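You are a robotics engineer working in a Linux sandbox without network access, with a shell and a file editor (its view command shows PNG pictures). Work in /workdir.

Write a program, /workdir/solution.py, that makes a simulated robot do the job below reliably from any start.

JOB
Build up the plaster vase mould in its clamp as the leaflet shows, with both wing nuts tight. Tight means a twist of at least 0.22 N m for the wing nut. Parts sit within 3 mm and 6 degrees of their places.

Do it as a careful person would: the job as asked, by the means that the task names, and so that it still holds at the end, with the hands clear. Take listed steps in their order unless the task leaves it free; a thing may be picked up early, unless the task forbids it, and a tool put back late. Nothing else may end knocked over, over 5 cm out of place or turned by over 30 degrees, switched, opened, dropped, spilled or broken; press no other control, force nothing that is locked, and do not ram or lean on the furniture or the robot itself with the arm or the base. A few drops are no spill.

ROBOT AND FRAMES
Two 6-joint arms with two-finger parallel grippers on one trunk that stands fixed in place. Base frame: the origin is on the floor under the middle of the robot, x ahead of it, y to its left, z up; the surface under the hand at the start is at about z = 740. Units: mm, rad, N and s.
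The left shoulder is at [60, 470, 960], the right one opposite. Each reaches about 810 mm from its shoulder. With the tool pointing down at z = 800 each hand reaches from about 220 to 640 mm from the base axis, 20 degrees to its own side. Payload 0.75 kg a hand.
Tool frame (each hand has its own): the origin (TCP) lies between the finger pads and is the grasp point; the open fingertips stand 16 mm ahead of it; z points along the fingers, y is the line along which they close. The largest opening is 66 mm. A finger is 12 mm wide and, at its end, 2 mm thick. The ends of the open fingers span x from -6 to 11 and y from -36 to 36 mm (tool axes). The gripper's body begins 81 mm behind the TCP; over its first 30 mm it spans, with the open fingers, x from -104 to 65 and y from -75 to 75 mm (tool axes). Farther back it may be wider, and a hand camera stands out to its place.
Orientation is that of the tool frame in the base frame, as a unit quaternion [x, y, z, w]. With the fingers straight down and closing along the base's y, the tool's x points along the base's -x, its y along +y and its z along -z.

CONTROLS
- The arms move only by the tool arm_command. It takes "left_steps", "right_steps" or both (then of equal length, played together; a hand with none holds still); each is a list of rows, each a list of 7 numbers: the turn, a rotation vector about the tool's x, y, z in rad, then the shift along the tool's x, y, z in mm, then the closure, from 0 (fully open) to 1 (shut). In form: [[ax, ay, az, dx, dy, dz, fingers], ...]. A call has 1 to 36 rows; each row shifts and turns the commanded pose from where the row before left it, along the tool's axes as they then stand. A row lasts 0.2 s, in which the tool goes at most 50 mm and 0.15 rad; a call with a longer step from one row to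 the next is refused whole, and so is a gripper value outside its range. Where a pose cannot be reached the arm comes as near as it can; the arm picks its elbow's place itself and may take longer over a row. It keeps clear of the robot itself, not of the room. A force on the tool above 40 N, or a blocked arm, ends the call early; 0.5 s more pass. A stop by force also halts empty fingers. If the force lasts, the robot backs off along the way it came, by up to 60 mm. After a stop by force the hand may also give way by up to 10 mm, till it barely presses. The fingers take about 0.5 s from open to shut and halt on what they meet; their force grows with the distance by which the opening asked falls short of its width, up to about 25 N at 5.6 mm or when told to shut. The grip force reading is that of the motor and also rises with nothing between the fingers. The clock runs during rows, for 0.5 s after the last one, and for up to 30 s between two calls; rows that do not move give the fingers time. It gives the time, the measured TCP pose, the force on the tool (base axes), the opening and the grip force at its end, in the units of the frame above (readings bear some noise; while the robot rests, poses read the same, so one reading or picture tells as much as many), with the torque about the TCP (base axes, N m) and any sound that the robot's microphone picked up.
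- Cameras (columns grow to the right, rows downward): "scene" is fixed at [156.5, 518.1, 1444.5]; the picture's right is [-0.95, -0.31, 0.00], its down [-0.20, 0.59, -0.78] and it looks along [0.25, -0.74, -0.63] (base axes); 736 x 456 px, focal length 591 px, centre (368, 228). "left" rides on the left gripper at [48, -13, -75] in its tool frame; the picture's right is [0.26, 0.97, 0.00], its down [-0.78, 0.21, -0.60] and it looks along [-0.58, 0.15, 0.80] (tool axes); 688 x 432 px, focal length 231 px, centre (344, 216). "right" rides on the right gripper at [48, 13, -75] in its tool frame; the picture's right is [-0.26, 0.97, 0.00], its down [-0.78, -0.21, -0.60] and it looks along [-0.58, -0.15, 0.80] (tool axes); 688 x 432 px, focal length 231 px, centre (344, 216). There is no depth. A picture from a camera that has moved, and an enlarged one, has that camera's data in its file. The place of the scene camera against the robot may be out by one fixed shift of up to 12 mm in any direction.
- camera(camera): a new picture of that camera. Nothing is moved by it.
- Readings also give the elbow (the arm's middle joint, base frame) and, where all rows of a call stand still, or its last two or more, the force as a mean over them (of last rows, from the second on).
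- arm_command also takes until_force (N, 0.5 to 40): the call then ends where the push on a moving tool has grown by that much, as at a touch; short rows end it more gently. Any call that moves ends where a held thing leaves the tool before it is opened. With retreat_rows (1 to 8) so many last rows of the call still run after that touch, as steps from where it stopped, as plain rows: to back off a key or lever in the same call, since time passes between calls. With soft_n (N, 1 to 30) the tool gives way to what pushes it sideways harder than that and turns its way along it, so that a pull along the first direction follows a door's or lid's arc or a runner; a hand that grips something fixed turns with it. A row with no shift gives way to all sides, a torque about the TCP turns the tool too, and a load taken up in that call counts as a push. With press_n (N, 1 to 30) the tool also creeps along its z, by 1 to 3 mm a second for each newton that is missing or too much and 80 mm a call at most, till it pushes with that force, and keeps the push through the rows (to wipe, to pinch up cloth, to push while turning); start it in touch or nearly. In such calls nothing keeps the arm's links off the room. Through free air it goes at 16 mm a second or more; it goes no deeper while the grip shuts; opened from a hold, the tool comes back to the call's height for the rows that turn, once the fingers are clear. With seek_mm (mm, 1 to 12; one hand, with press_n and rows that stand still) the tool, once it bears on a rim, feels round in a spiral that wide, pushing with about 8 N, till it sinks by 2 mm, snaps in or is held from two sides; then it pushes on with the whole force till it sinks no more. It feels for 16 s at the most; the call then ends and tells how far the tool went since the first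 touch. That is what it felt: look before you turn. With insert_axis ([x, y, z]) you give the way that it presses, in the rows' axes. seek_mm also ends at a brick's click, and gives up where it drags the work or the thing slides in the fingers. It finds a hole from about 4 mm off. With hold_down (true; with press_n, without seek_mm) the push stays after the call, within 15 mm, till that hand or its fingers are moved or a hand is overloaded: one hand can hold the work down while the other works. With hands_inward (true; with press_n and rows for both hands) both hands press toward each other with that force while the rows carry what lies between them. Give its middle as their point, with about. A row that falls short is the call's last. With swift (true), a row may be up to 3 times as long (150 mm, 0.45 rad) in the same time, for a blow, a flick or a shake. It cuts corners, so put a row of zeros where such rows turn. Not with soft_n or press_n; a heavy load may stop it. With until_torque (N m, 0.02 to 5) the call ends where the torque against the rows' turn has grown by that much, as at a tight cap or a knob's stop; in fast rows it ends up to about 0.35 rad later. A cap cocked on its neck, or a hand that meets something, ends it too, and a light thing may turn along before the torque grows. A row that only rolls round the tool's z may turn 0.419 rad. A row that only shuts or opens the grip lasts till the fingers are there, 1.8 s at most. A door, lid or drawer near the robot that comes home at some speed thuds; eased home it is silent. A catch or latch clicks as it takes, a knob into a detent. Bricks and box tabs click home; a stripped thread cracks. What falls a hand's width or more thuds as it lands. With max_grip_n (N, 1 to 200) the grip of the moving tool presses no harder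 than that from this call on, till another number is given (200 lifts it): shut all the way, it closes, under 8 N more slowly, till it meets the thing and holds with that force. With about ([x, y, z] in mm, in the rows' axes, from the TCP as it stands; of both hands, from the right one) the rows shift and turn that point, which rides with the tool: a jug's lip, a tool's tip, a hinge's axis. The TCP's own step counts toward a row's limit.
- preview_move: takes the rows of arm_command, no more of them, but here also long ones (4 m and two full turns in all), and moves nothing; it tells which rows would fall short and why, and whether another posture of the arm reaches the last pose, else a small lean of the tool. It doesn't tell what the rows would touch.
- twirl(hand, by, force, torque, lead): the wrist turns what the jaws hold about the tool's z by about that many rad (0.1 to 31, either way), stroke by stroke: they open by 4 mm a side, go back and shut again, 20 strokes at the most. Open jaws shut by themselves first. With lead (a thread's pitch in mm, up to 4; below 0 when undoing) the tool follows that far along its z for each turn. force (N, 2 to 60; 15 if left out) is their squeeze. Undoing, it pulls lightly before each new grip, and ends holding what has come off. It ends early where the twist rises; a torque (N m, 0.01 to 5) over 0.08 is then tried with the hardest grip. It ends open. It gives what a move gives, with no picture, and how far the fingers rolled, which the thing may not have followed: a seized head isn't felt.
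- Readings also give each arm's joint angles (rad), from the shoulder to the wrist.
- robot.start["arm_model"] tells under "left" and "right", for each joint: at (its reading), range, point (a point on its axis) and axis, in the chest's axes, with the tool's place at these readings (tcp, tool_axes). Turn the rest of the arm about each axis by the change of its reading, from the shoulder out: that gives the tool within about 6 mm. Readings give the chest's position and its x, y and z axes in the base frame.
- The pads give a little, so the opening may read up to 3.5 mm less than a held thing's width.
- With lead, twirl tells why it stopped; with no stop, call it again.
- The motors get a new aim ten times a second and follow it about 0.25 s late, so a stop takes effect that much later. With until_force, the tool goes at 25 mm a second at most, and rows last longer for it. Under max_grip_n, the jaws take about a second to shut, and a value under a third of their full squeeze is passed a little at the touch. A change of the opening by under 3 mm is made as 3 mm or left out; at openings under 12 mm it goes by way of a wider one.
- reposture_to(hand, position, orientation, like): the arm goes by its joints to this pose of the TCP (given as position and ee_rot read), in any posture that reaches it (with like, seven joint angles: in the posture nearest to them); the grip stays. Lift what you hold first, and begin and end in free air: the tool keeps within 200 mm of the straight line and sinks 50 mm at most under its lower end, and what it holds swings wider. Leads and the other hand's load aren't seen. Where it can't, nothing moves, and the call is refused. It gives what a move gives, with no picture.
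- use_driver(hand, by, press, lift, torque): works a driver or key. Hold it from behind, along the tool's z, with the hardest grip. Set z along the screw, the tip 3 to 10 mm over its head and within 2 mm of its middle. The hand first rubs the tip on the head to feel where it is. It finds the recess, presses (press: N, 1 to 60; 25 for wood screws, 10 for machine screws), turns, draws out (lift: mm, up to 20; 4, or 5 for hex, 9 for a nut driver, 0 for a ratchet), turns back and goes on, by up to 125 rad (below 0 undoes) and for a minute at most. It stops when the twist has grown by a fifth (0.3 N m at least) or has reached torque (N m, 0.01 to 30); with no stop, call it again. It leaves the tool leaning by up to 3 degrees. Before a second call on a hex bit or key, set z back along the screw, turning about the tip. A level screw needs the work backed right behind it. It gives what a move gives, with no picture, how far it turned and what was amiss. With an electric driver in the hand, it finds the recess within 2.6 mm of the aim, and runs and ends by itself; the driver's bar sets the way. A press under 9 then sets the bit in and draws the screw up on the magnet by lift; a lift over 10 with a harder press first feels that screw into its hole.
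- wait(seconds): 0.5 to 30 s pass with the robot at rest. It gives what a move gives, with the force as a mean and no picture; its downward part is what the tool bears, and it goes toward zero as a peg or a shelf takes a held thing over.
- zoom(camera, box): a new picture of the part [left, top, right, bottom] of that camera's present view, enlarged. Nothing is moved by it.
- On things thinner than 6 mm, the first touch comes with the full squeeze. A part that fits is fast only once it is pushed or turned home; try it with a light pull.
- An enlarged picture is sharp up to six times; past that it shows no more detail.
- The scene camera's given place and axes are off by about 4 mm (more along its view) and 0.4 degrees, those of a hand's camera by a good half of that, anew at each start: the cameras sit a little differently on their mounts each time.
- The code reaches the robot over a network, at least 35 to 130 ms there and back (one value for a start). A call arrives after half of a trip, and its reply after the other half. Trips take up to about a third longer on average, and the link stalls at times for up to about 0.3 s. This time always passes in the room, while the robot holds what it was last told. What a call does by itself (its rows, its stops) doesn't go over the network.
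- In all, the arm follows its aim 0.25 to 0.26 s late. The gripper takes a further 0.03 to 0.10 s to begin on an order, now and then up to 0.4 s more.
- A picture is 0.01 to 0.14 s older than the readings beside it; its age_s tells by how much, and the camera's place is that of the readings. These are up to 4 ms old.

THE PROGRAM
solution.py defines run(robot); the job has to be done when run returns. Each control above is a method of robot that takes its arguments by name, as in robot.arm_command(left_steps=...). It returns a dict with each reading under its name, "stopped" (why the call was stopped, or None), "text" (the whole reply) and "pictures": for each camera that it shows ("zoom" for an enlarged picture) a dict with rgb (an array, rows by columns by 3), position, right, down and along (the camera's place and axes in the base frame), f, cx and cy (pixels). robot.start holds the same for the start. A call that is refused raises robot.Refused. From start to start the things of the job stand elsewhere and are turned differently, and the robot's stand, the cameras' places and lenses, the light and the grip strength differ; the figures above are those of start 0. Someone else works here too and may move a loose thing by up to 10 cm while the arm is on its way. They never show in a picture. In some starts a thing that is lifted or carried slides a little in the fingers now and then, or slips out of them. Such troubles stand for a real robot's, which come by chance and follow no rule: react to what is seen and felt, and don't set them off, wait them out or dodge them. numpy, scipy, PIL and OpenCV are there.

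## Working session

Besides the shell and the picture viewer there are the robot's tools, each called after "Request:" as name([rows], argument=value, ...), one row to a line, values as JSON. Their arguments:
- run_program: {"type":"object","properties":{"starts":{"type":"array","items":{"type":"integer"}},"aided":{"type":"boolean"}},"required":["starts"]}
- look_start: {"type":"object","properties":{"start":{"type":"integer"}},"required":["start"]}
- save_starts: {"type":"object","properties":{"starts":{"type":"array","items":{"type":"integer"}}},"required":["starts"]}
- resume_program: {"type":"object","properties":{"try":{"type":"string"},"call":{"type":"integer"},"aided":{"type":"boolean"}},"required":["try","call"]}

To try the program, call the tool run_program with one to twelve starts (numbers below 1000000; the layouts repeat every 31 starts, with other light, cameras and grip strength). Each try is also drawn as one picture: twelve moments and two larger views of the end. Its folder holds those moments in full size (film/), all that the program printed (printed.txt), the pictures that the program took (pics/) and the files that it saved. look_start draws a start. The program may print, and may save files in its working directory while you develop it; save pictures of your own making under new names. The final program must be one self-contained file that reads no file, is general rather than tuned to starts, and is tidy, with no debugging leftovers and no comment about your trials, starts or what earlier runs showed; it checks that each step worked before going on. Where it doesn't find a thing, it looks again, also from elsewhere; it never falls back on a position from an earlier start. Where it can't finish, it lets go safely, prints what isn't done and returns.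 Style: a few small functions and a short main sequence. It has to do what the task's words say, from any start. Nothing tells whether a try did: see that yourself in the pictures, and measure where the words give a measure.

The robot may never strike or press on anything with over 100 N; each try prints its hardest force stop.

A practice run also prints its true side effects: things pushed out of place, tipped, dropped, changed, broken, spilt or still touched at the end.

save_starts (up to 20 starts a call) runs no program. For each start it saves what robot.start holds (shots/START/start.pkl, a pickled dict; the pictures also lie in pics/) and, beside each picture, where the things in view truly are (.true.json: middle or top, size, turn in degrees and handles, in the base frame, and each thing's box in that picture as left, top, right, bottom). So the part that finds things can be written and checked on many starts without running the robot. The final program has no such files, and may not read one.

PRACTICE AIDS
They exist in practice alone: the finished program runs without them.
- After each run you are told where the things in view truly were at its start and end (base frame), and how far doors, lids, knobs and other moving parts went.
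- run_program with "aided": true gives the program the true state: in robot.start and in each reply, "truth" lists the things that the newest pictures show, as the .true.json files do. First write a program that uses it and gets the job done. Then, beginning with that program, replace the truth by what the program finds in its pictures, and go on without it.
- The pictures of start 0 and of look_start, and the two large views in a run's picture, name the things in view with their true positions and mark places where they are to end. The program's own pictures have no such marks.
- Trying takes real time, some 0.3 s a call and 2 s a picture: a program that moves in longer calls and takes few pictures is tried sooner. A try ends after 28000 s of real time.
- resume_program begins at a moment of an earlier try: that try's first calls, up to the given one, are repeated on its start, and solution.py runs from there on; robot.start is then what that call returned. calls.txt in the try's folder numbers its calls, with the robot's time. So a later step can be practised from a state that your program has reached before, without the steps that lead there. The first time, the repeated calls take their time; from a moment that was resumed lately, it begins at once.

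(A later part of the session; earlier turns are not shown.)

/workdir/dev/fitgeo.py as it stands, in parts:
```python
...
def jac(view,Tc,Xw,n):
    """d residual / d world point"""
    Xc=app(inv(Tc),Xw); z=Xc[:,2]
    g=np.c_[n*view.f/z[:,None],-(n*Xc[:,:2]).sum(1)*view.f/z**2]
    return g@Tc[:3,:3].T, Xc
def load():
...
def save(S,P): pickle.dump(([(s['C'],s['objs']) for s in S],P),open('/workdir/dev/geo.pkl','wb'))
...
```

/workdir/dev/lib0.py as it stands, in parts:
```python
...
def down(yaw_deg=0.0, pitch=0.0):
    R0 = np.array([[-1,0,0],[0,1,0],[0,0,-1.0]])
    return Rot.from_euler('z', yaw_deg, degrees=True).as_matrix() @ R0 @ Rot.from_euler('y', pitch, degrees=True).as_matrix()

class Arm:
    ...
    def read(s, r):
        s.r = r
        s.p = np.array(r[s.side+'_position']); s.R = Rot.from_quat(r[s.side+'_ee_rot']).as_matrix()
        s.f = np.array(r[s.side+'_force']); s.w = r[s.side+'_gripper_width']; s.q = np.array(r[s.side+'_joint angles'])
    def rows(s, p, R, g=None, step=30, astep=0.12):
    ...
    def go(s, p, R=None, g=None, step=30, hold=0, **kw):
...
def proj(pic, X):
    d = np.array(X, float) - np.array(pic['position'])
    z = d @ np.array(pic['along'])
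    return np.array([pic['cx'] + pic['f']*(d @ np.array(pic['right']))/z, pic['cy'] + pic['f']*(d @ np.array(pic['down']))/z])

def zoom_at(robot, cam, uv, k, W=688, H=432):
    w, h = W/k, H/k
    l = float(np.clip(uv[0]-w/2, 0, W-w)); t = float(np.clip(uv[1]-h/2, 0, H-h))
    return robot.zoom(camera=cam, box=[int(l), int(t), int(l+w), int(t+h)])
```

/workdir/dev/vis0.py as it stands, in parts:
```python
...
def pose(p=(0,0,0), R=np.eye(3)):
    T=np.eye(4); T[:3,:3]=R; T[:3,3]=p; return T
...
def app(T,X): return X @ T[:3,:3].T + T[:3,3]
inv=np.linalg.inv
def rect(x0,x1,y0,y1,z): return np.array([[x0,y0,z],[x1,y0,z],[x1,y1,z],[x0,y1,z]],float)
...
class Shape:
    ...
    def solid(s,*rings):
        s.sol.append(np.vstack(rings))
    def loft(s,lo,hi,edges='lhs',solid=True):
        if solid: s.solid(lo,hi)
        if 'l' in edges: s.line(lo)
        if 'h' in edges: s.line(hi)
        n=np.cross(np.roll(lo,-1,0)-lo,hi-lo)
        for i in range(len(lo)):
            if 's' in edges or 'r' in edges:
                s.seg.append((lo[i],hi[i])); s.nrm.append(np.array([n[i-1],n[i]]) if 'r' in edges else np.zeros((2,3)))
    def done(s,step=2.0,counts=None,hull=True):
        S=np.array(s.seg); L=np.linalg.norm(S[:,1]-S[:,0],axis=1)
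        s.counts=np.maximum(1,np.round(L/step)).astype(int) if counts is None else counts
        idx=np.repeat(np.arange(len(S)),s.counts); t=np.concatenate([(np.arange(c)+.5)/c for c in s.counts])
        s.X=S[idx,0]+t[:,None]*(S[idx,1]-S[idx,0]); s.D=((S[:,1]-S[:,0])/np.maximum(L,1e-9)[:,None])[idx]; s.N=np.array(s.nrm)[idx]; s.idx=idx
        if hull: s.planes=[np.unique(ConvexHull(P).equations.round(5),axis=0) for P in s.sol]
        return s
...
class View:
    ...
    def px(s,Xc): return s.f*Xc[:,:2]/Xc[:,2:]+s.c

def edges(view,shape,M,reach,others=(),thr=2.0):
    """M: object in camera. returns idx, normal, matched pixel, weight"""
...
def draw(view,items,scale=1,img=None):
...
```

```bash
cd /workdir/dev; cat > e5.py <<'EOF'
def run(robot):
    R = Arm(robot, 'right'); L = Arm(robot, 'left')
    L.go([250, 450, 1100], down(0))
    pic = robot.start['pictures']['scene']
    c = np.array(pic['position']); p=np.array([420,-200,1000.])
    a = np.degrees(np.arctan2(*(p-c)[[1,0]]))
    out=[]
    for yaw in (a-90, a):
        for g in (0,1):
            r=R.go(p, down(yaw), g=g, hold=4)
            z=zoom_at(robot,'scene',proj(pic,p+[0,0,60]),2.2 if g==0 else 6,736,456) if g==0 else zoom_at(robot,'scene',proj(pic,p+[0,0,20]),5,736,456)
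            z2=zoom_at(robot,'scene',proj(pic,p+[0,0,20]),5,736,456)
            out.append((R.p,R.R,R.w,z['pictures']['zoom'],z2['pictures']['zoom']))
    fing=[]
    for A in (R,L):
        A.go([400,-150,1000] if A is R else [400,100,1000], down(0,20), g=0)
        for g in (0,.3,.6,.85,1):
            r=A.go(A.cp,g=g,hold=3)
            fing.append((A.side,A.p,A.R,A.w,robot.camera(camera=A.side)['pictures'][A.side],robot.zoom(camera=A.side,box=[229,100,459,244])['pictures']['zoom']))
            print(g,A.w,r[A.side+'_finger_force'])
        A.go([250,-350,1100] if A is R else [250,350,1100], down(0), g=0)
    pickle.dump((out,fing),open('log.pkl','wb'))
EOF
cat lib0.py e5.py > ../solution.py
```

```text
(no output)
```

Request:
run_program(starts=[4], aided=true)

```text
start 4: the program ran to its end; ended at 44 s after 47 calls; force stops 0; side effects: none; picture: runs/008_start4/film.png
truly, at the start (base frame, mm): plaster foot piece middle [475.0, -231.0, 754.0], turned -108.0 degrees; plaster mould half middle [472.0, 143.0, 780.0], turned 57.0 degrees; plaster mould half middle [374.0, 211.0, 780.0], turned 92.0 degrees; mould band middle [312.0, -245.0, 748.0], turned -96.0 degrees; plaster pouring collar middle [555.0, 240.0, 754.0], turned 178.0 degrees; clamp bar middle [253.0, 58.0, 747.0], turned -85.0 degrees; wing nut middle [388.0, 119.0, 748.0], turned -155.0 degrees; wing nut middle [299.0, -102.0, 748.0], turned 115.0 degrees; firing rod middle [355.0, 310.0, 763.0], turned 0.0 degrees; drilled post middle [495.0, 350.0, 838.0], turned -90.0 degrees; firing rod middle [355.0, 350.0, 763.0], turned 0.0 degrees; firing rod middle [355.0, 390.0, 763.0], turned 0.0 degrees; rod rest middle [400.0, 350.0, 753.0], turned -90.0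 degrees
truly, at the end (base frame, mm): plaster foot piece middle [475.0, -231.0, 754.0], turned -108.0 degrees; plaster mould half middle [472.0, 143.0, 780.0], turned 57.0 degrees; plaster mould half middle [374.0, 211.0, 780.0], turned 92.0 degrees; mould band middle [312.0, -245.0, 748.0], turned -96.0 degrees; plaster pouring collar middle [555.0, 240.0, 754.0], turned 178.0 degrees; clamp bar middle [253.0, 58.0, 747.0], turned -85.0 degrees; wing nut middle [388.0, 119.0, 748.0], turned -155.0 degrees; wing nut middle [299.0, -102.0, 748.0], turned 115.0 degrees; firing rod middle [355.0, 350.0, 763.0], turned 0.0 degrees; firing rod middle [355.0, 310.0, 763.0], turned 0.0 degrees; firing rod middle [355.0, 390.0, 763.0], turned 0.0 degrees; drilled post middle [495.0, 350.0, 838.0], turned -90.0 degrees; rod rest middle [400.0, 350.0, 753.0], turned -90.0 degrees; square foot middle [420.0, 510.0, 759.0], turned -90.0 degrees
0 66.0 0.2
0.3 46.1 0.0
0.6 26.0 0.1
0.85 10.0 0.1
1 0.0 26.1
0 66.0 0.1
0.3 46.1 0.1
0.6 26.0 0.1
0.85 10.0 0.0
1 0.0 25.8
```

```bash
cd /workdir/dev; cat > /tmp/f1.py <<'EOF'
import sys; sys.path.insert(0,'/workdir/dev')
from vis0 import *
from PIL import Image
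out,fing=pickle.load(open('/workdir/runs/008_start4/log.pkl','rb'))
def rectify(v,T,xr,yr,res,plane,g):
    xs=np.arange(xr[0],xr[1],1/res); ys=np.arange(yr[0],yr[1],1/res)
    X,Y=np.meshgrid(xs,ys); Z=np.zeros(X.size)
    Q=np.c_[X.ravel(),Z,Y.ravel()] if plane=='xz' else np.c_[Z,X.ravel(),Y.ravel()]
    u=v.px(app(inv(v.T)@T,Q)).astype(np.float32).reshape(*X.shape,2)
    im=cv2.remap((255*(v.rgb/255)**.55).astype(np.uint8),u[...,0],u[...,1],cv2.INTER_CUBIC)
    for x in np.arange(-200,200,g):
        c=int(round((x-xr[0])*res))
        for y in np.arange(-300,200,g):
            r=int(round((y-yr[0])*res))
            if 0<=c<im.shape[1] and 0<=r<im.shape[0]: cv2.circle(im,(c,r),1 if (x or y) else 3,(255,0,0) if x%(5*g)==0 or y%(5*g)==0 else (0,0,255),-1)
    return im
A=[];B=[]
for k,(p,R,w,z,z2) in enumerate(out):
    T=pose(p,R); pl='xz' if k<2 else 'yz'
    if k%2==0: A.append(rectify(View(z),T,(-140,140),(-200,30),2.5,pl,10))
    B.append(rectify(View(z2),T,(-70,70),(-60,25),5,pl,10))
Image.fromarray(np.vstack([np.hstack(A),np.hstack([B[0],B[2]]),np.hstack([B[1],B[3]])])).save('/tmp/a.png')
EOF
python3 /tmp/f1.py
```

```text
(no output)
```

View /tmp/a.png

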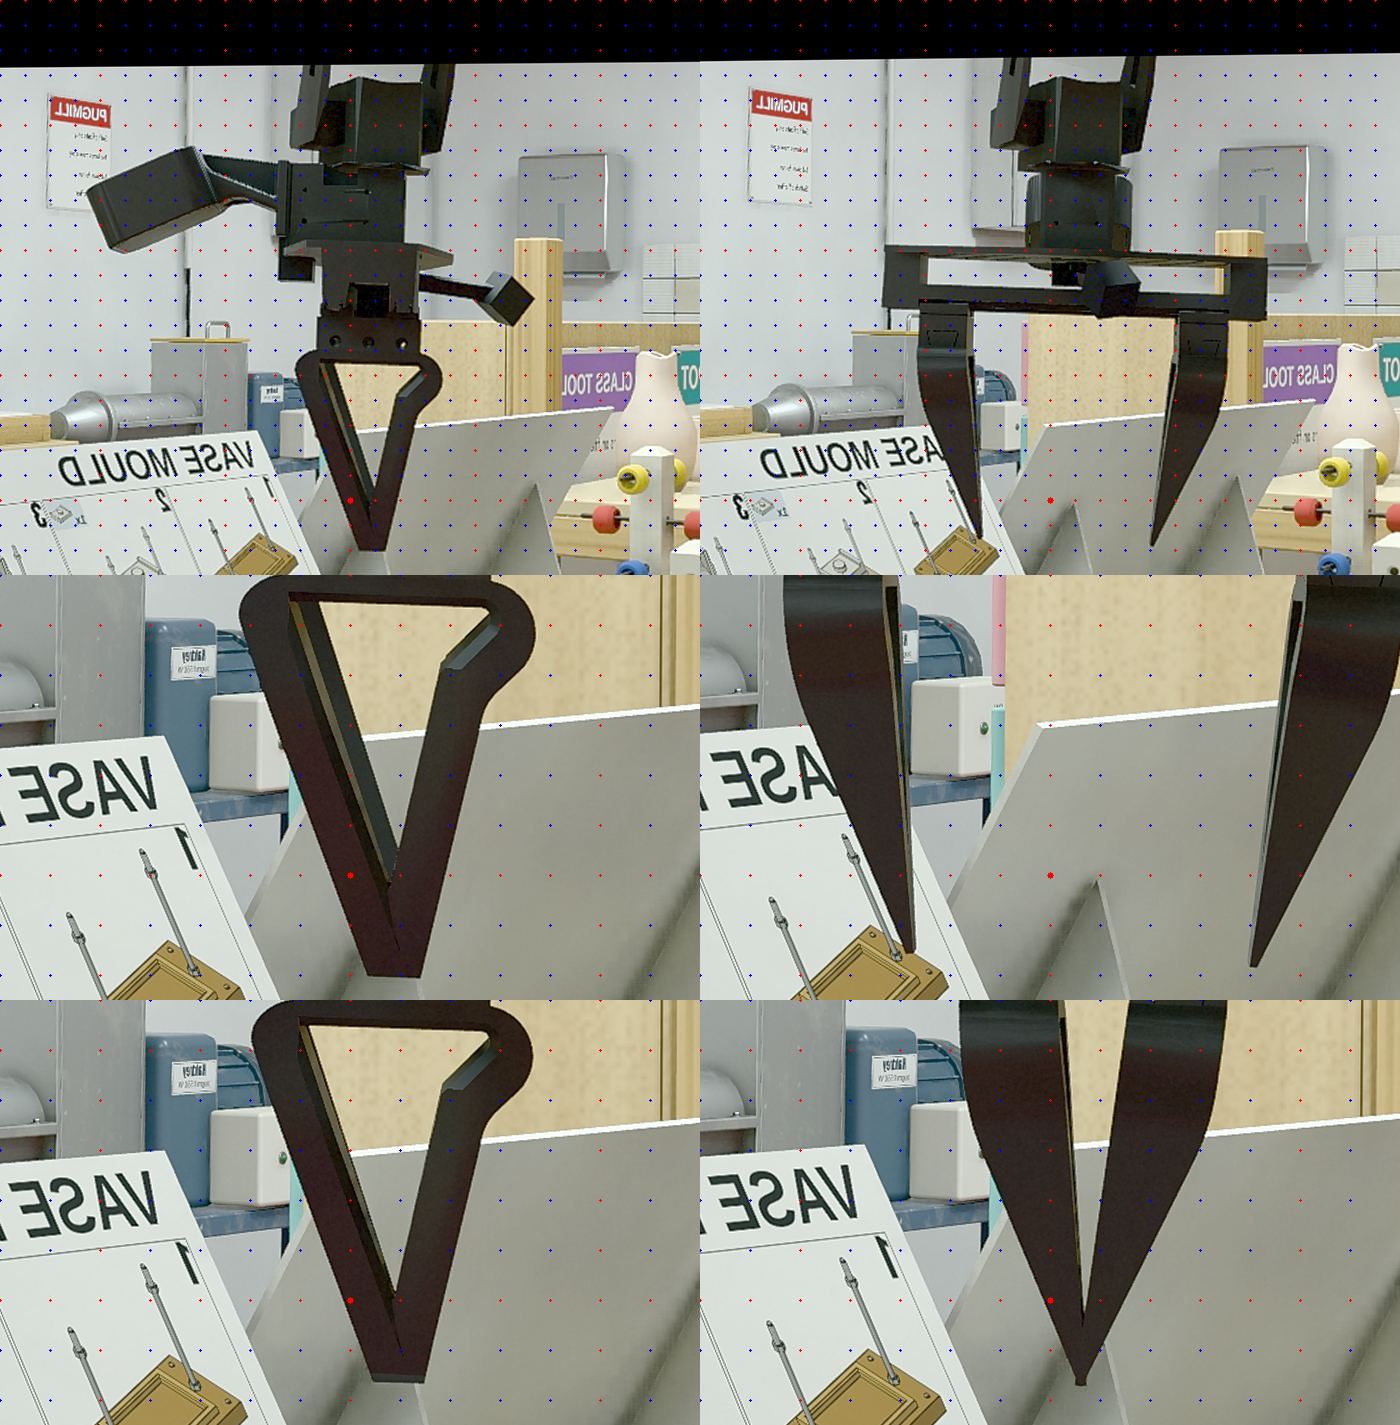

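```bash
cd /workdir/dev; cat > /tmp/f2.py <<'EOF'
import sys; sys.path.insert(0,'/workdir/dev')
from vis0 import *
from PIL import Image
out,fing=pickle.load(open('/workdir/runs/008_start4/log.pkl','rb'))
g=lambda a:(255*(a/255)**.55).astype(np.uint8)
A=[]
for s in range(8):
    st=pickle.load(open(f'/workdir/shots/{s}/start.pkl','rb'))
    im=cv2.resize(g(st['pictures']['right']['rgb'])[130:230,240:470],None,fx=1.5,fy=1.5)
    for u in ((273,187),(420,149)): cv2.circle(im,(int((u[0]-240)*1.5),int((u[1]-130)*1.5)),2,(255,0,0),-1)
    A.append(im[:,:344])
A=np.vstack([np.hstack(A[:4]),np.hstack(A[4:])])
B=np.vstack([np.hstack([g(fing[k][4]['rgb']),cv2.resize(g(fing[k][5]['rgb']),(688,432))]) for k in (0,2,4)])
Image.fromarray(np.vstack([A,B])).save('/tmp/a.png')
EOF
python3 /tmp/f2.py
```

```text
(no output)
```

View /tmp/a.png

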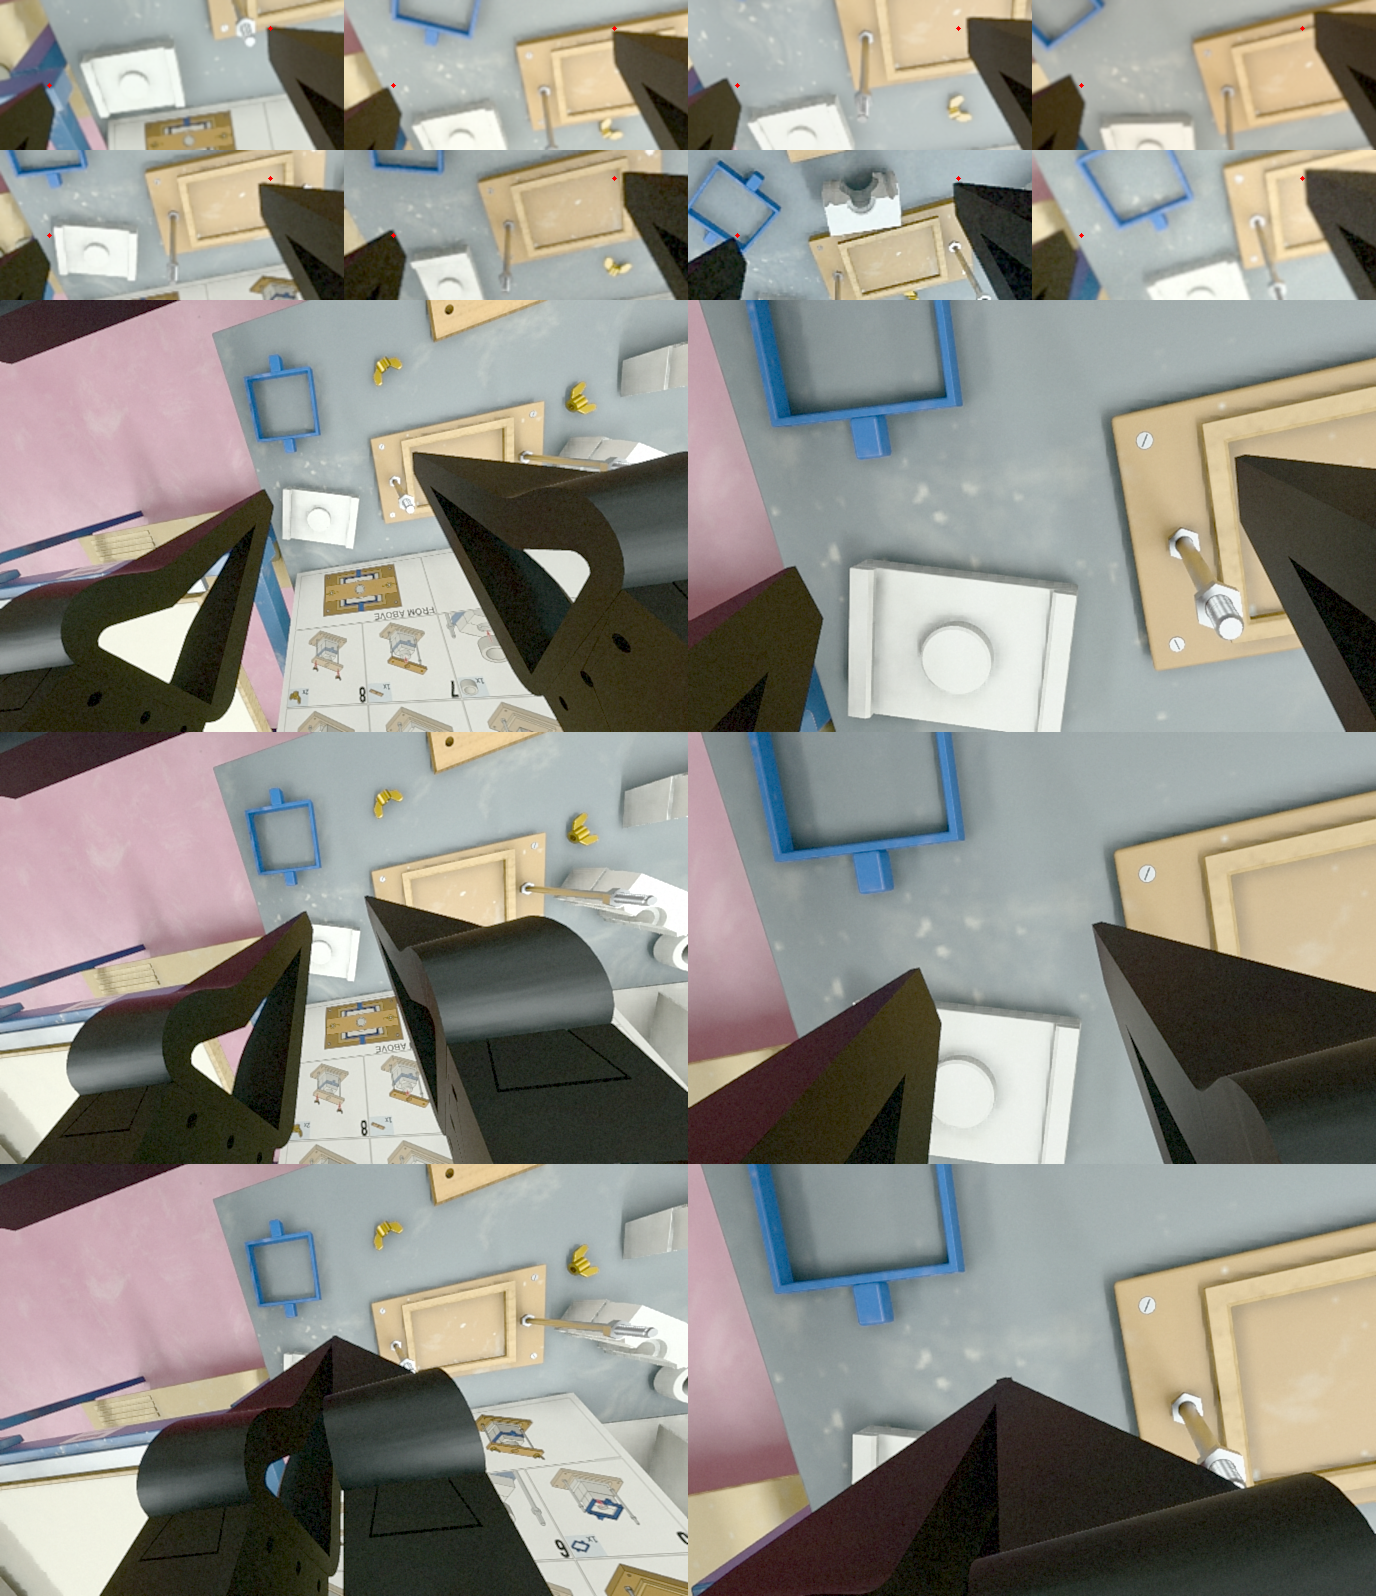

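```bash
cd /workdir/dev; cat > /tmp/f3.py <<'EOF'
import sys; sys.path.insert(0,'/workdir/dev')
from fitgeo import *
out,fing=pickle.load(open('/workdir/runs/008_start4/log.pkl','rb'))
Q=dict(xa=-5.,xb=5.,zt=16.,t0=.8,y0=0.,xa1=-19.,xb1=15.,yi=3.5,yo=20.5)
def fingers(p,w,full=False):
    s=Shape()
    for g in (1,-1):
        f=lambda x0,x1,y0,y1,z: rect(x0,x1,*sorted((g*(y0+w/2),g*(y1+w/2))),z)
        lo=f(p['xa'],p['xb'],p['y0'],p['y0']+p['t0'],p['zt']); hi=f(p['xa1'],p['xb1'],p['yi'],p['yo'],-24)
        s.loft(lo,hi,'lr')
        if full:
            s.loft(hi,f(-23.5,17.5,4.5,25,-36),'s'); s.loft(f(-23.5,17.5,4.5,25,-36),f(-29,28,5.5,26.5,-46),'sh');s.loft(f(-29,28,5.5,26.5,-46),f(-29,28,6,26.5,-56),'sh'); s.loft(f(-21,20,6,26.5,-56),f(-21,20,6,26.5,-76),'s')
        else: s.solid(f(-23.5,17.5,4.5,25,-36),f(-29,30,5.5,27.5,-46),f(-29,30,6,27.5,-56))
    return s
obs={}
for s in range(20):
    st=pickle.load(open(f'/workdir/shots/{s}/start.pkl','rb'))
    for side in ('left','right'):
        v=View(st['pictures'][side]); T=pose(st[side+'_position'],Rot.from_quat(st[side+'_ee_rot']).as_matrix())
        obs[s,side]=dict(X0=inv(T)@v.T,X=inv(T)@v.T,v=[(v,st[side+'_gripper_width'])])
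for side,p,R,w,a,b in fing:
    if w>5: obs[4,side]['v']+=[(View(a),w),(View(b),w)]
free=list(Q)
for reach in (16,14,10,8,6,4,3,3,2,2):
    n=len(free)+6*len(obs); H=np.zeros((n,n)); b=np.zeros(n); H[range(9),range(9)]+=1 if reach<10 else 1e4; res=[]
    for k,o in enumerate(obs.values()):
        i0=9+6*k; o['q']=[]
        for v,w_ in o['v']:
            sh=fingers(Q,w_).done(1); z=v.f/231
            i,nn,u,w=edges(v,sh,inv(o['X']),int(reach*z),thr=5)
            g,Xc=jac(v,o['X'],sh.X[i],nn); r=((u-v.px(Xc))*nn).sum(1)
            o['q'].append(((abs(r)<.7*z)&(w>0)).mean())
            w=w/(1+(r/(reach*z*.4))**2)**2/z; res+=list(r[w>.3]/z)
            J=np.zeros((len(i),n)); J[:,i0:i0+6]=-np.c_[g,np.cross(sh.X[i]-o['X'][:3,3],g)]
            for j,name in enumerate(free):
                J[:,j]=(g*((fingers({**Q,name:Q[name]+.01},w_).done(counts=sh.counts,hull=False).X-sh.X)/.01)[i]).sum(1)
            H+=J.T@(J*w[:,None]); b+=J.T@(w*r)
        e=np.r_[o['X0'][:3,3]-o['X'][:3,3],Rot.from_matrix(o['X0'][:3,:3]@o['X'][:3,:3].T).as_rotvec()]
        W=1/np.array([2,2,2,.004,.004,.004])**2; ii=np.arange(6)+i0; H[ii,ii]+=W; b[ii]+=W*e; o['e']=-e
    d=np.linalg.solve(H,b)
    for j,name in enumerate(free): Q[name]+=d[j]
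    for k,o in enumerate(obs.values()):
        e=d[9+6*k:15+6*k]; o['X']=pose(o['X'][:3,3]+e[:3],Rot.from_rotvec(e[3:]).as_matrix()@o['X'][:3,:3])
print(np.std(res),{k:round(float(v),2) for k,v in Q.items()})
E=np.array([o['e']*[1,1,1,57,57,57] for o in obs.values()]); print(E.mean(0),E.std(0)); print(np.array([o['q'][0] for o in obs.values()])); print(E[:8])
o=obs[4,'right']; ims=[]
for k in (1,2,5,6):
    v,w=o['v'][k]; ims.append(cv2.resize(draw(v,[(fingers(Q,w,True).done(1.5),inv(o['X']))],img=(255*(v.rgb/255)**.55).astype(np.uint8)),(688,432)))
Image.fromarray(np.vstack([np.hstack(ims[:2]),np.hstack(ims[2:])])).save('/tmp/a.png')
EOF
export OMP_NUM_THREADS=1 OPENBLAS_NUM_THREADS=1; python3 /tmp/f3.py
```

```text
0.23325696846880167 {'xa': -1.68, 'xb': 8.0, 'zt': 16.44, 't0': 1.77, 'y0': 0.02, 'xa1': -16.11, 'xb1': 16.06, 'yi': 4.02, 'yo': 19.88}
[-0.01 -0.23  0.01  0.01  0.01 -0.02] [1.82 1.18 2.44 0.15 0.11 0.26]
[1.   0.97 1.   0.98 0.64 0.98 1.   0.67 0.95 0.98 0.99 0.99 0.74 1.   0.96 0.8  0.96 0.99 0.99 0.94 0.99 1.   0.96 0.99 0.99 1.   0.99 0.97 0.77 0.96 0.97 0.98 0.98 1.   0.29 0.49 0.55 0.98 1.
 0.97]
[[ 0.8  -2.75  0.31 -0.08 -0.07  0.18]
 [ 0.47  0.45  0.24  0.14  0.16 -0.15]
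 [ 1.39 -0.19 -0.05  0.02 -0.12 -0.16]
 [ 1.52  0.38  0.22  0.09  0.06  0.05]
 [-0.56 -1.38 -1.17  0.36  0.09 -0.85]
 [-2.59 -1.83  3.91  0.06 -0.09 -0.09]
 [ 2.73 -0.09 -0.68 -0.06  0.07 -0.09]
 [-3.12 -0.29 -0.5  -0.19  0.29  0.52]]
```

View /tmp/a.png

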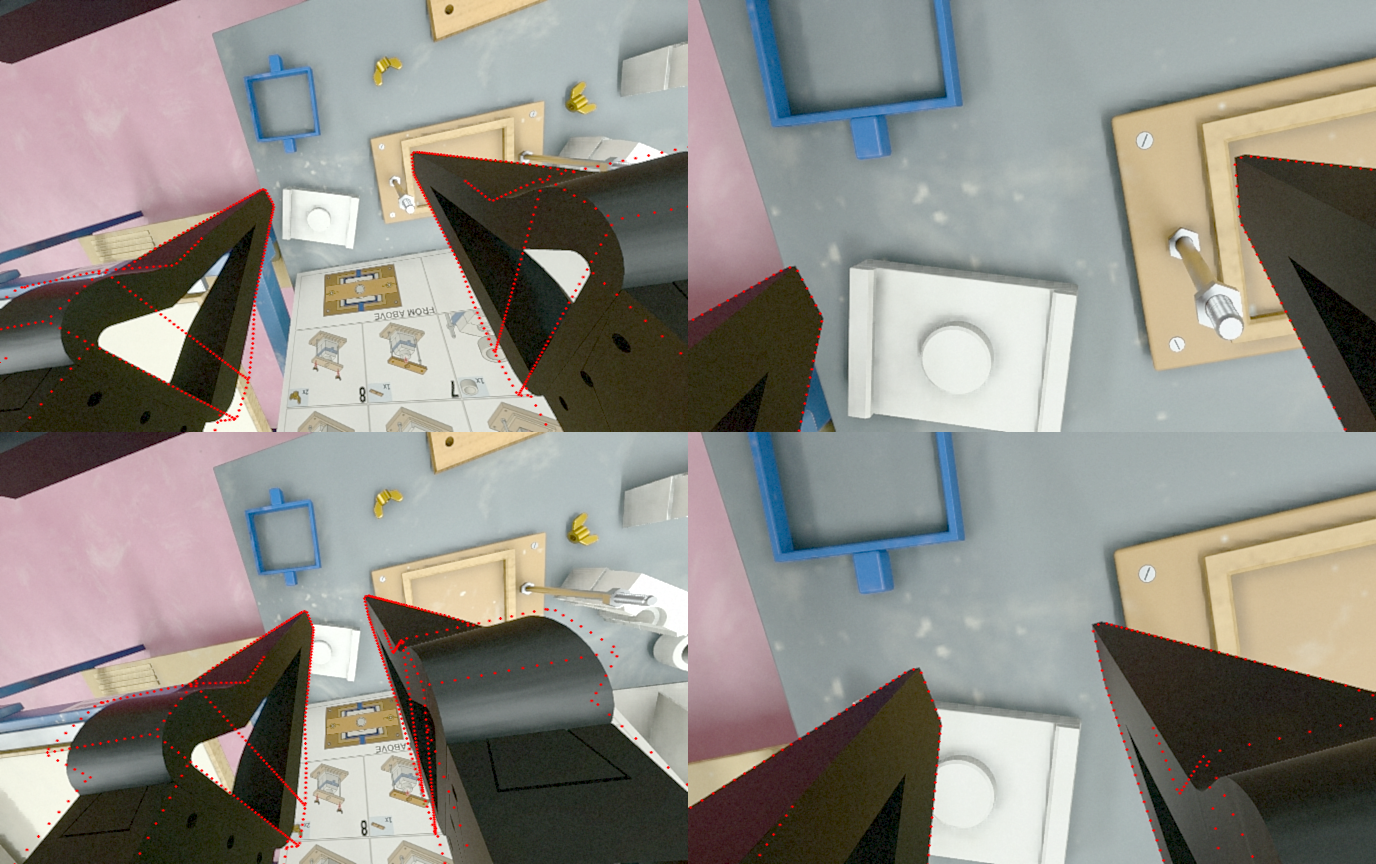

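```bash
cd /workdir/dev; cat > /tmp/r1.py <<'EOF'
import pickle, json, numpy as np
Lay={}
for s in range(20):
    T={}
    for c in ('scene','left','right'):
        for t in json.load(open(f'../shots/{s}/pics/000_{c}.true.json'))['things']:
            T[(t['name'],tuple(t['centre']))]=t
    st=pickle.load(open(f'../shots/{s}/start.pkl','rb'))
    post=[t for t in T.values() if t['name']=='drilled post'][0]['centre']
    C=np.array([post[0]-55,post[1]-380]); Lay[s]=(C,list(T.values()))
    sh=[np.array(st['arm_model'][k]['point'][1][:2]) for k in ('left','right')]
    def d(p,yaw=None):
        D=[np.linalg.norm(p-x) for x in sh]; k=int(np.argmin(D)); u=p-sh[k]
        a='' if yaw is None else '/%d'%abs((np.degrees(np.arctan2(u[1],u[0]))-yaw+90)%180-90)
        return '%s%d%s'%('LR'[k],D[k],a)
    line=f"{s:2d} {sh[0]} C{C} L{np.linalg.norm(C-sh[0]):.0f} R{np.linalg.norm(C-sh[1]):.0f} rods {d(C+[0,82])} {d(C-[0,82])} |"
    for n in ('plaster foot piece','plaster mould half','mould band','plaster pouring collar','clamp bar','wing nut'):
        line+=' '+n.split()[-1][:4]+' '+' '.join(d(np.array(t['centre'][:2]),t['yaw']) for t in T.values() if t['name']==n)
    print(line)
pickle.dump(Lay,open('lay.pkl','wb'))
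for n in ('plaster foot piece','plaster mould half','mould band','plaster pouring collar','clamp bar','wing nut','mould leaflet','carton leaflet'):
    P=np.array([np.array(t['centre'][:2])-C for C,T in Lay.values() for t in T if t['name']==n]); print(n,P.min(0),P.max(0))
EOF
python3 /tmp/r1.py
```

```text
 0 [ 60. 470.] C[ 440. -130.] L710 R510 rods R567 R459 | piec R493/72 half L585/12 L618/43 band R288/73 coll L482/49 bar R387/25 nut L543/2 R630/12
 1 [ 60. 470.] C[490. -80.] L698 R581 rods L635 R528 | piec R520/71 half L618/68 L527/11 band R362/27 coll L448/32 bar R503/38 nut R645/8 L397/76
 2 [ 60. 470.] C[440. -30.] L628 R581 rods L564 R522 | piec R560/67 half L596/20 L433/9 band R379/16 coll L519/67 bar L522/53 nut R667/24 L492/84
 3 [ 60. 470.] C[490. -80.] L698 R581 rods L635 R528 | piec R529/56 half L599/62 L530/36 band R320/9 coll L373/53 bar R470/36 nut L424/62 L565/65
 4 [ 60. 470.] C[440. -30.] L628 R581 rods L564 R522 | piec R478/42 half L525/84 L407/48 band R337/42 coll L545/22 bar L454/20 nut L480/71 R438/58
 5 [ 60. 470.] C[440. -30.] L628 R581 rods L564 R522 | piec R521/31 half L532/42 L408/7 band R364/67 coll L600/8 bar L510/31 nut L321/14 L665/79
 6 [ 60. 470.] C[490. -80.] L698 R581 rods L635 R528 | piec R538/49 half R492/34 L531/20 band R364/3 coll L394/65 bar R473/27 nut L680/39 R649/43
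 7 [ 60. 470.] C[490.  70.] L587 R690 rods L534 R628 | piec R641/60 half L522/18 L322/16 band R499/54 coll L534/62 bar L447/35 nut L429/0 L423/27
 8 [ 60. 470.] C[490. -80.] L698 R581 rods L635 R528 | piec R499/31 half L640/1 L529/41 band R321/57 coll R471/74 bar R435/34 nut R612/11 R405/62
 9 [ 60. 470.] C[440.  20.] L589 R620 rods L528 R557 | piec R522/52 half L530/8 L498/24 band R365/20 coll L398/18 bar L513/25 nut L435/55 L333/19
10 [ 60. 470.] C[490.  20.] L622 R652 rods L565 R592 | piec R575/45 half L591/0 L437/29 band R434/60 coll L383/27 bar L536/45 nut L364/73 L495/85
11 [ 60. 470.] C[440. -30.] L628 R581 rods L564 R522 | piec R503/23 half L477/17 R638/34 band R378/52 coll L398/62 bar R484/29 nut L341/61 R284/27
12 [ 60. 470.] C[490. -80.] L698 R581 rods L635 R528 | piec R509/66 half L532/55 L500/47 band R373/77 coll L396/22 bar R492/34 nut R626/70 R622/64
13 [ 60. 470.] C[440. -30.] L628 R581 rods L564 R522 | piec R510/43 half L690/54 L445/44 band R390/39 coll L388/70 bar R511/13 nut R633/40 R348/56
14 [ 60. 470.] C[440. -80.] L669 R545 rods L602 R489 | piec R460/45 half L502/34 L513/69 band R292/37 coll L448/76 bar R471/15 nut R632/66 L597/4
15 [ 60. 470.] C[490.  20.] L622 R652 rods L565 R592 | piec R573/58 half L524/89 L432/15 band R416/45 coll L366/84 bar L518/20 nut R334/42 L387/49
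16 [ 60. 470.] C[440.  70.] L552 R660 rods L495 R595 | piec R581/60 half L450/8 L531/27 band R441/31 coll L294/44 bar L441/29 nut L507/44 R688/69
17 [ 60. 470.] C[ 540. -130.] L768 R588 rods R639 R544 | piec R583/64 half L701/66 L584/36 band R449/60 coll L501/52 bar R491/19 nut L541/33 R370/86
18 [ 60. 470.] C[ 440. -130.] L710 R510 rods R567 R459 | piec R430/16 half L618/0 L539/33 band R289/60 coll R610/44 bar R457/18 nut R366/12 L452/55
19 [ 60. 470.] C[490.  20.] L622 R652 rods L565 R592 | piec R575/46 half L600/6 L517/86 band R411/50 coll L336/40 bar L472/52 nut R523/86 R461/18
plaster foot piece [  27. -222.] [ 118. -165.]
plaster mould half [-149.  -20.] [140. 275.]
mould band [-160. -235.] [ -64. -167.]
plaster pouring collar [-187.  -45.] [119. 270.]
clamp bar [-188.  -29.] [-132.   88.]
wing nut [-196. -266.] [147. 262.]
mould leaflet [232. -57.] [288. -47.]
carton leaflet [271. 390.] [271. 390.]
```

```bash
cd /workdir; ls; ls dev runs; cat dev/lib0.py dev/kin0.py
```

```text
dev
pics
runs
shots
solution.py
start0
dev:
e1.py
e2.py
e3.py
e4.py
e5.py
fitgeo.py
geo.pkl
geo0.py
hand.pkl
kin0.py
lay.pkl
lib0.py
mont.py
vis0.py

runs:
002_start0
003_start0
004_start0
005_start0
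005_start4
005_start8
006_start0
007_start0
007_start13
007_start2
007_start8
008_start4
import numpy as np, pickle
VERB=False
from scipy.spatial.transform import Rotation as Rot

def down(yaw_deg=0.0, pitch=0.0):
    R0 = np.array([[-1,0,0],[0,1,0],[0,0,-1.0]])
    return Rot.from_euler('z', yaw_deg, degrees=True).as_matrix() @ R0 @ Rot.from_euler('y', pitch, degrees=True).as_matrix()

class Arm:
    def __init__(s, robot, side):
        s.robot, s.side = robot, side
        s.read(robot.start)
        s.cp, s.cR = s.p.copy(), s.R.copy()
        s.g = 0.0
    def read(s, r):
        s.r = r
        s.p = np.array(r[s.side+'_position']); s.R = Rot.from_quat(r[s.side+'_ee_rot']).as_matrix()
        s.f = np.array(r[s.side+'_force']); s.w = r[s.side+'_gripper_width']; s.q = np.array(r[s.side+'_joint angles'])
    def rows(s, p, R, g=None, step=30, astep=0.12):
        g = s.g if g is None else g
        p = np.array(p, float)
        rv = Rot.from_matrix(s.cR.T @ R).as_rotvec()
        n = int(max(1, np.ceil(np.linalg.norm(p-s.cp)/step), np.ceil(np.linalg.norm(rv)/astep)))
        out = []
        for i in range(n):
            Ri = s.cR @ Rot.from_rotvec(rv*i/n).as_matrix()
            out.append([*(rv/n), *(Ri.T @ (p-s.cp)/n), g])
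        s.cp, s.cR, s.g = p, R, g
        return [[float(x) for x in r] for r in out]
    def go(s, p, R=None, g=None, step=30, hold=0, **kw):
        R = s.cR if R is None else R
        rows = s.rows(p, R, g, step) + [[0,0,0,0,0,0,s.g]]*hold
        for i in range(0, len(rows), 36):
            r = s.robot.arm_command(**{s.side+'_steps': rows[i:i+36]}, **kw)
        s.read(r)
        if VERB: print(s.side, 'cmd', s.cp.round(1), 'got', s.p, 'rot err', np.degrees(Rot.from_matrix(s.R @ s.cR.T).as_rotvec()).round(2), 'f', s.f, 'w', s.w, 'q', s.q, r['stopped'], list(r.get('pictures', {})), r['clock'])
        return r

def proj(pic, X):
    d = np.array(X, float) - np.array(pic['position'])
    z = d @ np.array(pic['along'])
    return np.array([pic['cx'] + pic['f']*(d @ np.array(pic['right']))/z, pic['cy'] + pic['f']*(d @ np.array(pic['down']))/z])

def zoom_at(robot, cam, uv, k, W=688, H=432):
    w, h = W/k, H/k
    l = float(np.clip(uv[0]-w/2, 0, W-w)); t = float(np.clip(uv[1]-h/2, 0, H-h))
    return robot.zoom(camera=cam, box=[int(l), int(t), int(l+w), int(t+h)])

J6 = [0,1,3,4,5,6]
class Kin:
    def __init__(s, start, side):
        m = start['arm_model'][side]
        s.at = np.array(m['at'])[J6]; s.pt = np.array(m['point'])[J6] + [0,0,960.0]
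        s.ax = np.array(m['axis'])[J6]; s.ax /= np.linalg.norm(s.ax, axis=1)[:,None]
        s.rng = np.array(m['range'])[J6]
        s.tcp = np.array(m['tcp']) + [0,0,960.0]; s.R0 = Rot.from_matrix(np.array(m['tool_axes']).T).as_matrix()
    def fk(s, q, jac=False):
        R = np.eye(3); t = np.zeros(3); A=[]; P=[]
        for j in range(6):
            a = R @ s.ax[j]; p = R @ s.pt[j] + t
            A.append(a); P.append(p)
            Rj = Rot.from_rotvec(a*(q[j]-s.at[j])).as_matrix()
            R = Rj @ R; t = Rj @ (t - p) + p
        p = R @ s.tcp + t
        if jac:
            A=np.array(A); P=np.array(P)
            return p, R @ s.R0, np.vstack([np.cross(A, p-P).T, A.T])
        return p, R @ s.R0
    def ik(s, p, R, q):
        q = np.array(q, float)
        for i in range(40):
            pc, Rc, J = s.fk(q, True)
            e = np.r_[p-pc, Rot.from_matrix(R @ Rc.T).as_rotvec()]
            if np.abs(e*[1,1,1,300,300,300]).max() < 1e-3: break
            d = np.linalg.solve(J, e); q += d*min(1, 0.3/np.abs(d).max())
        return q
```

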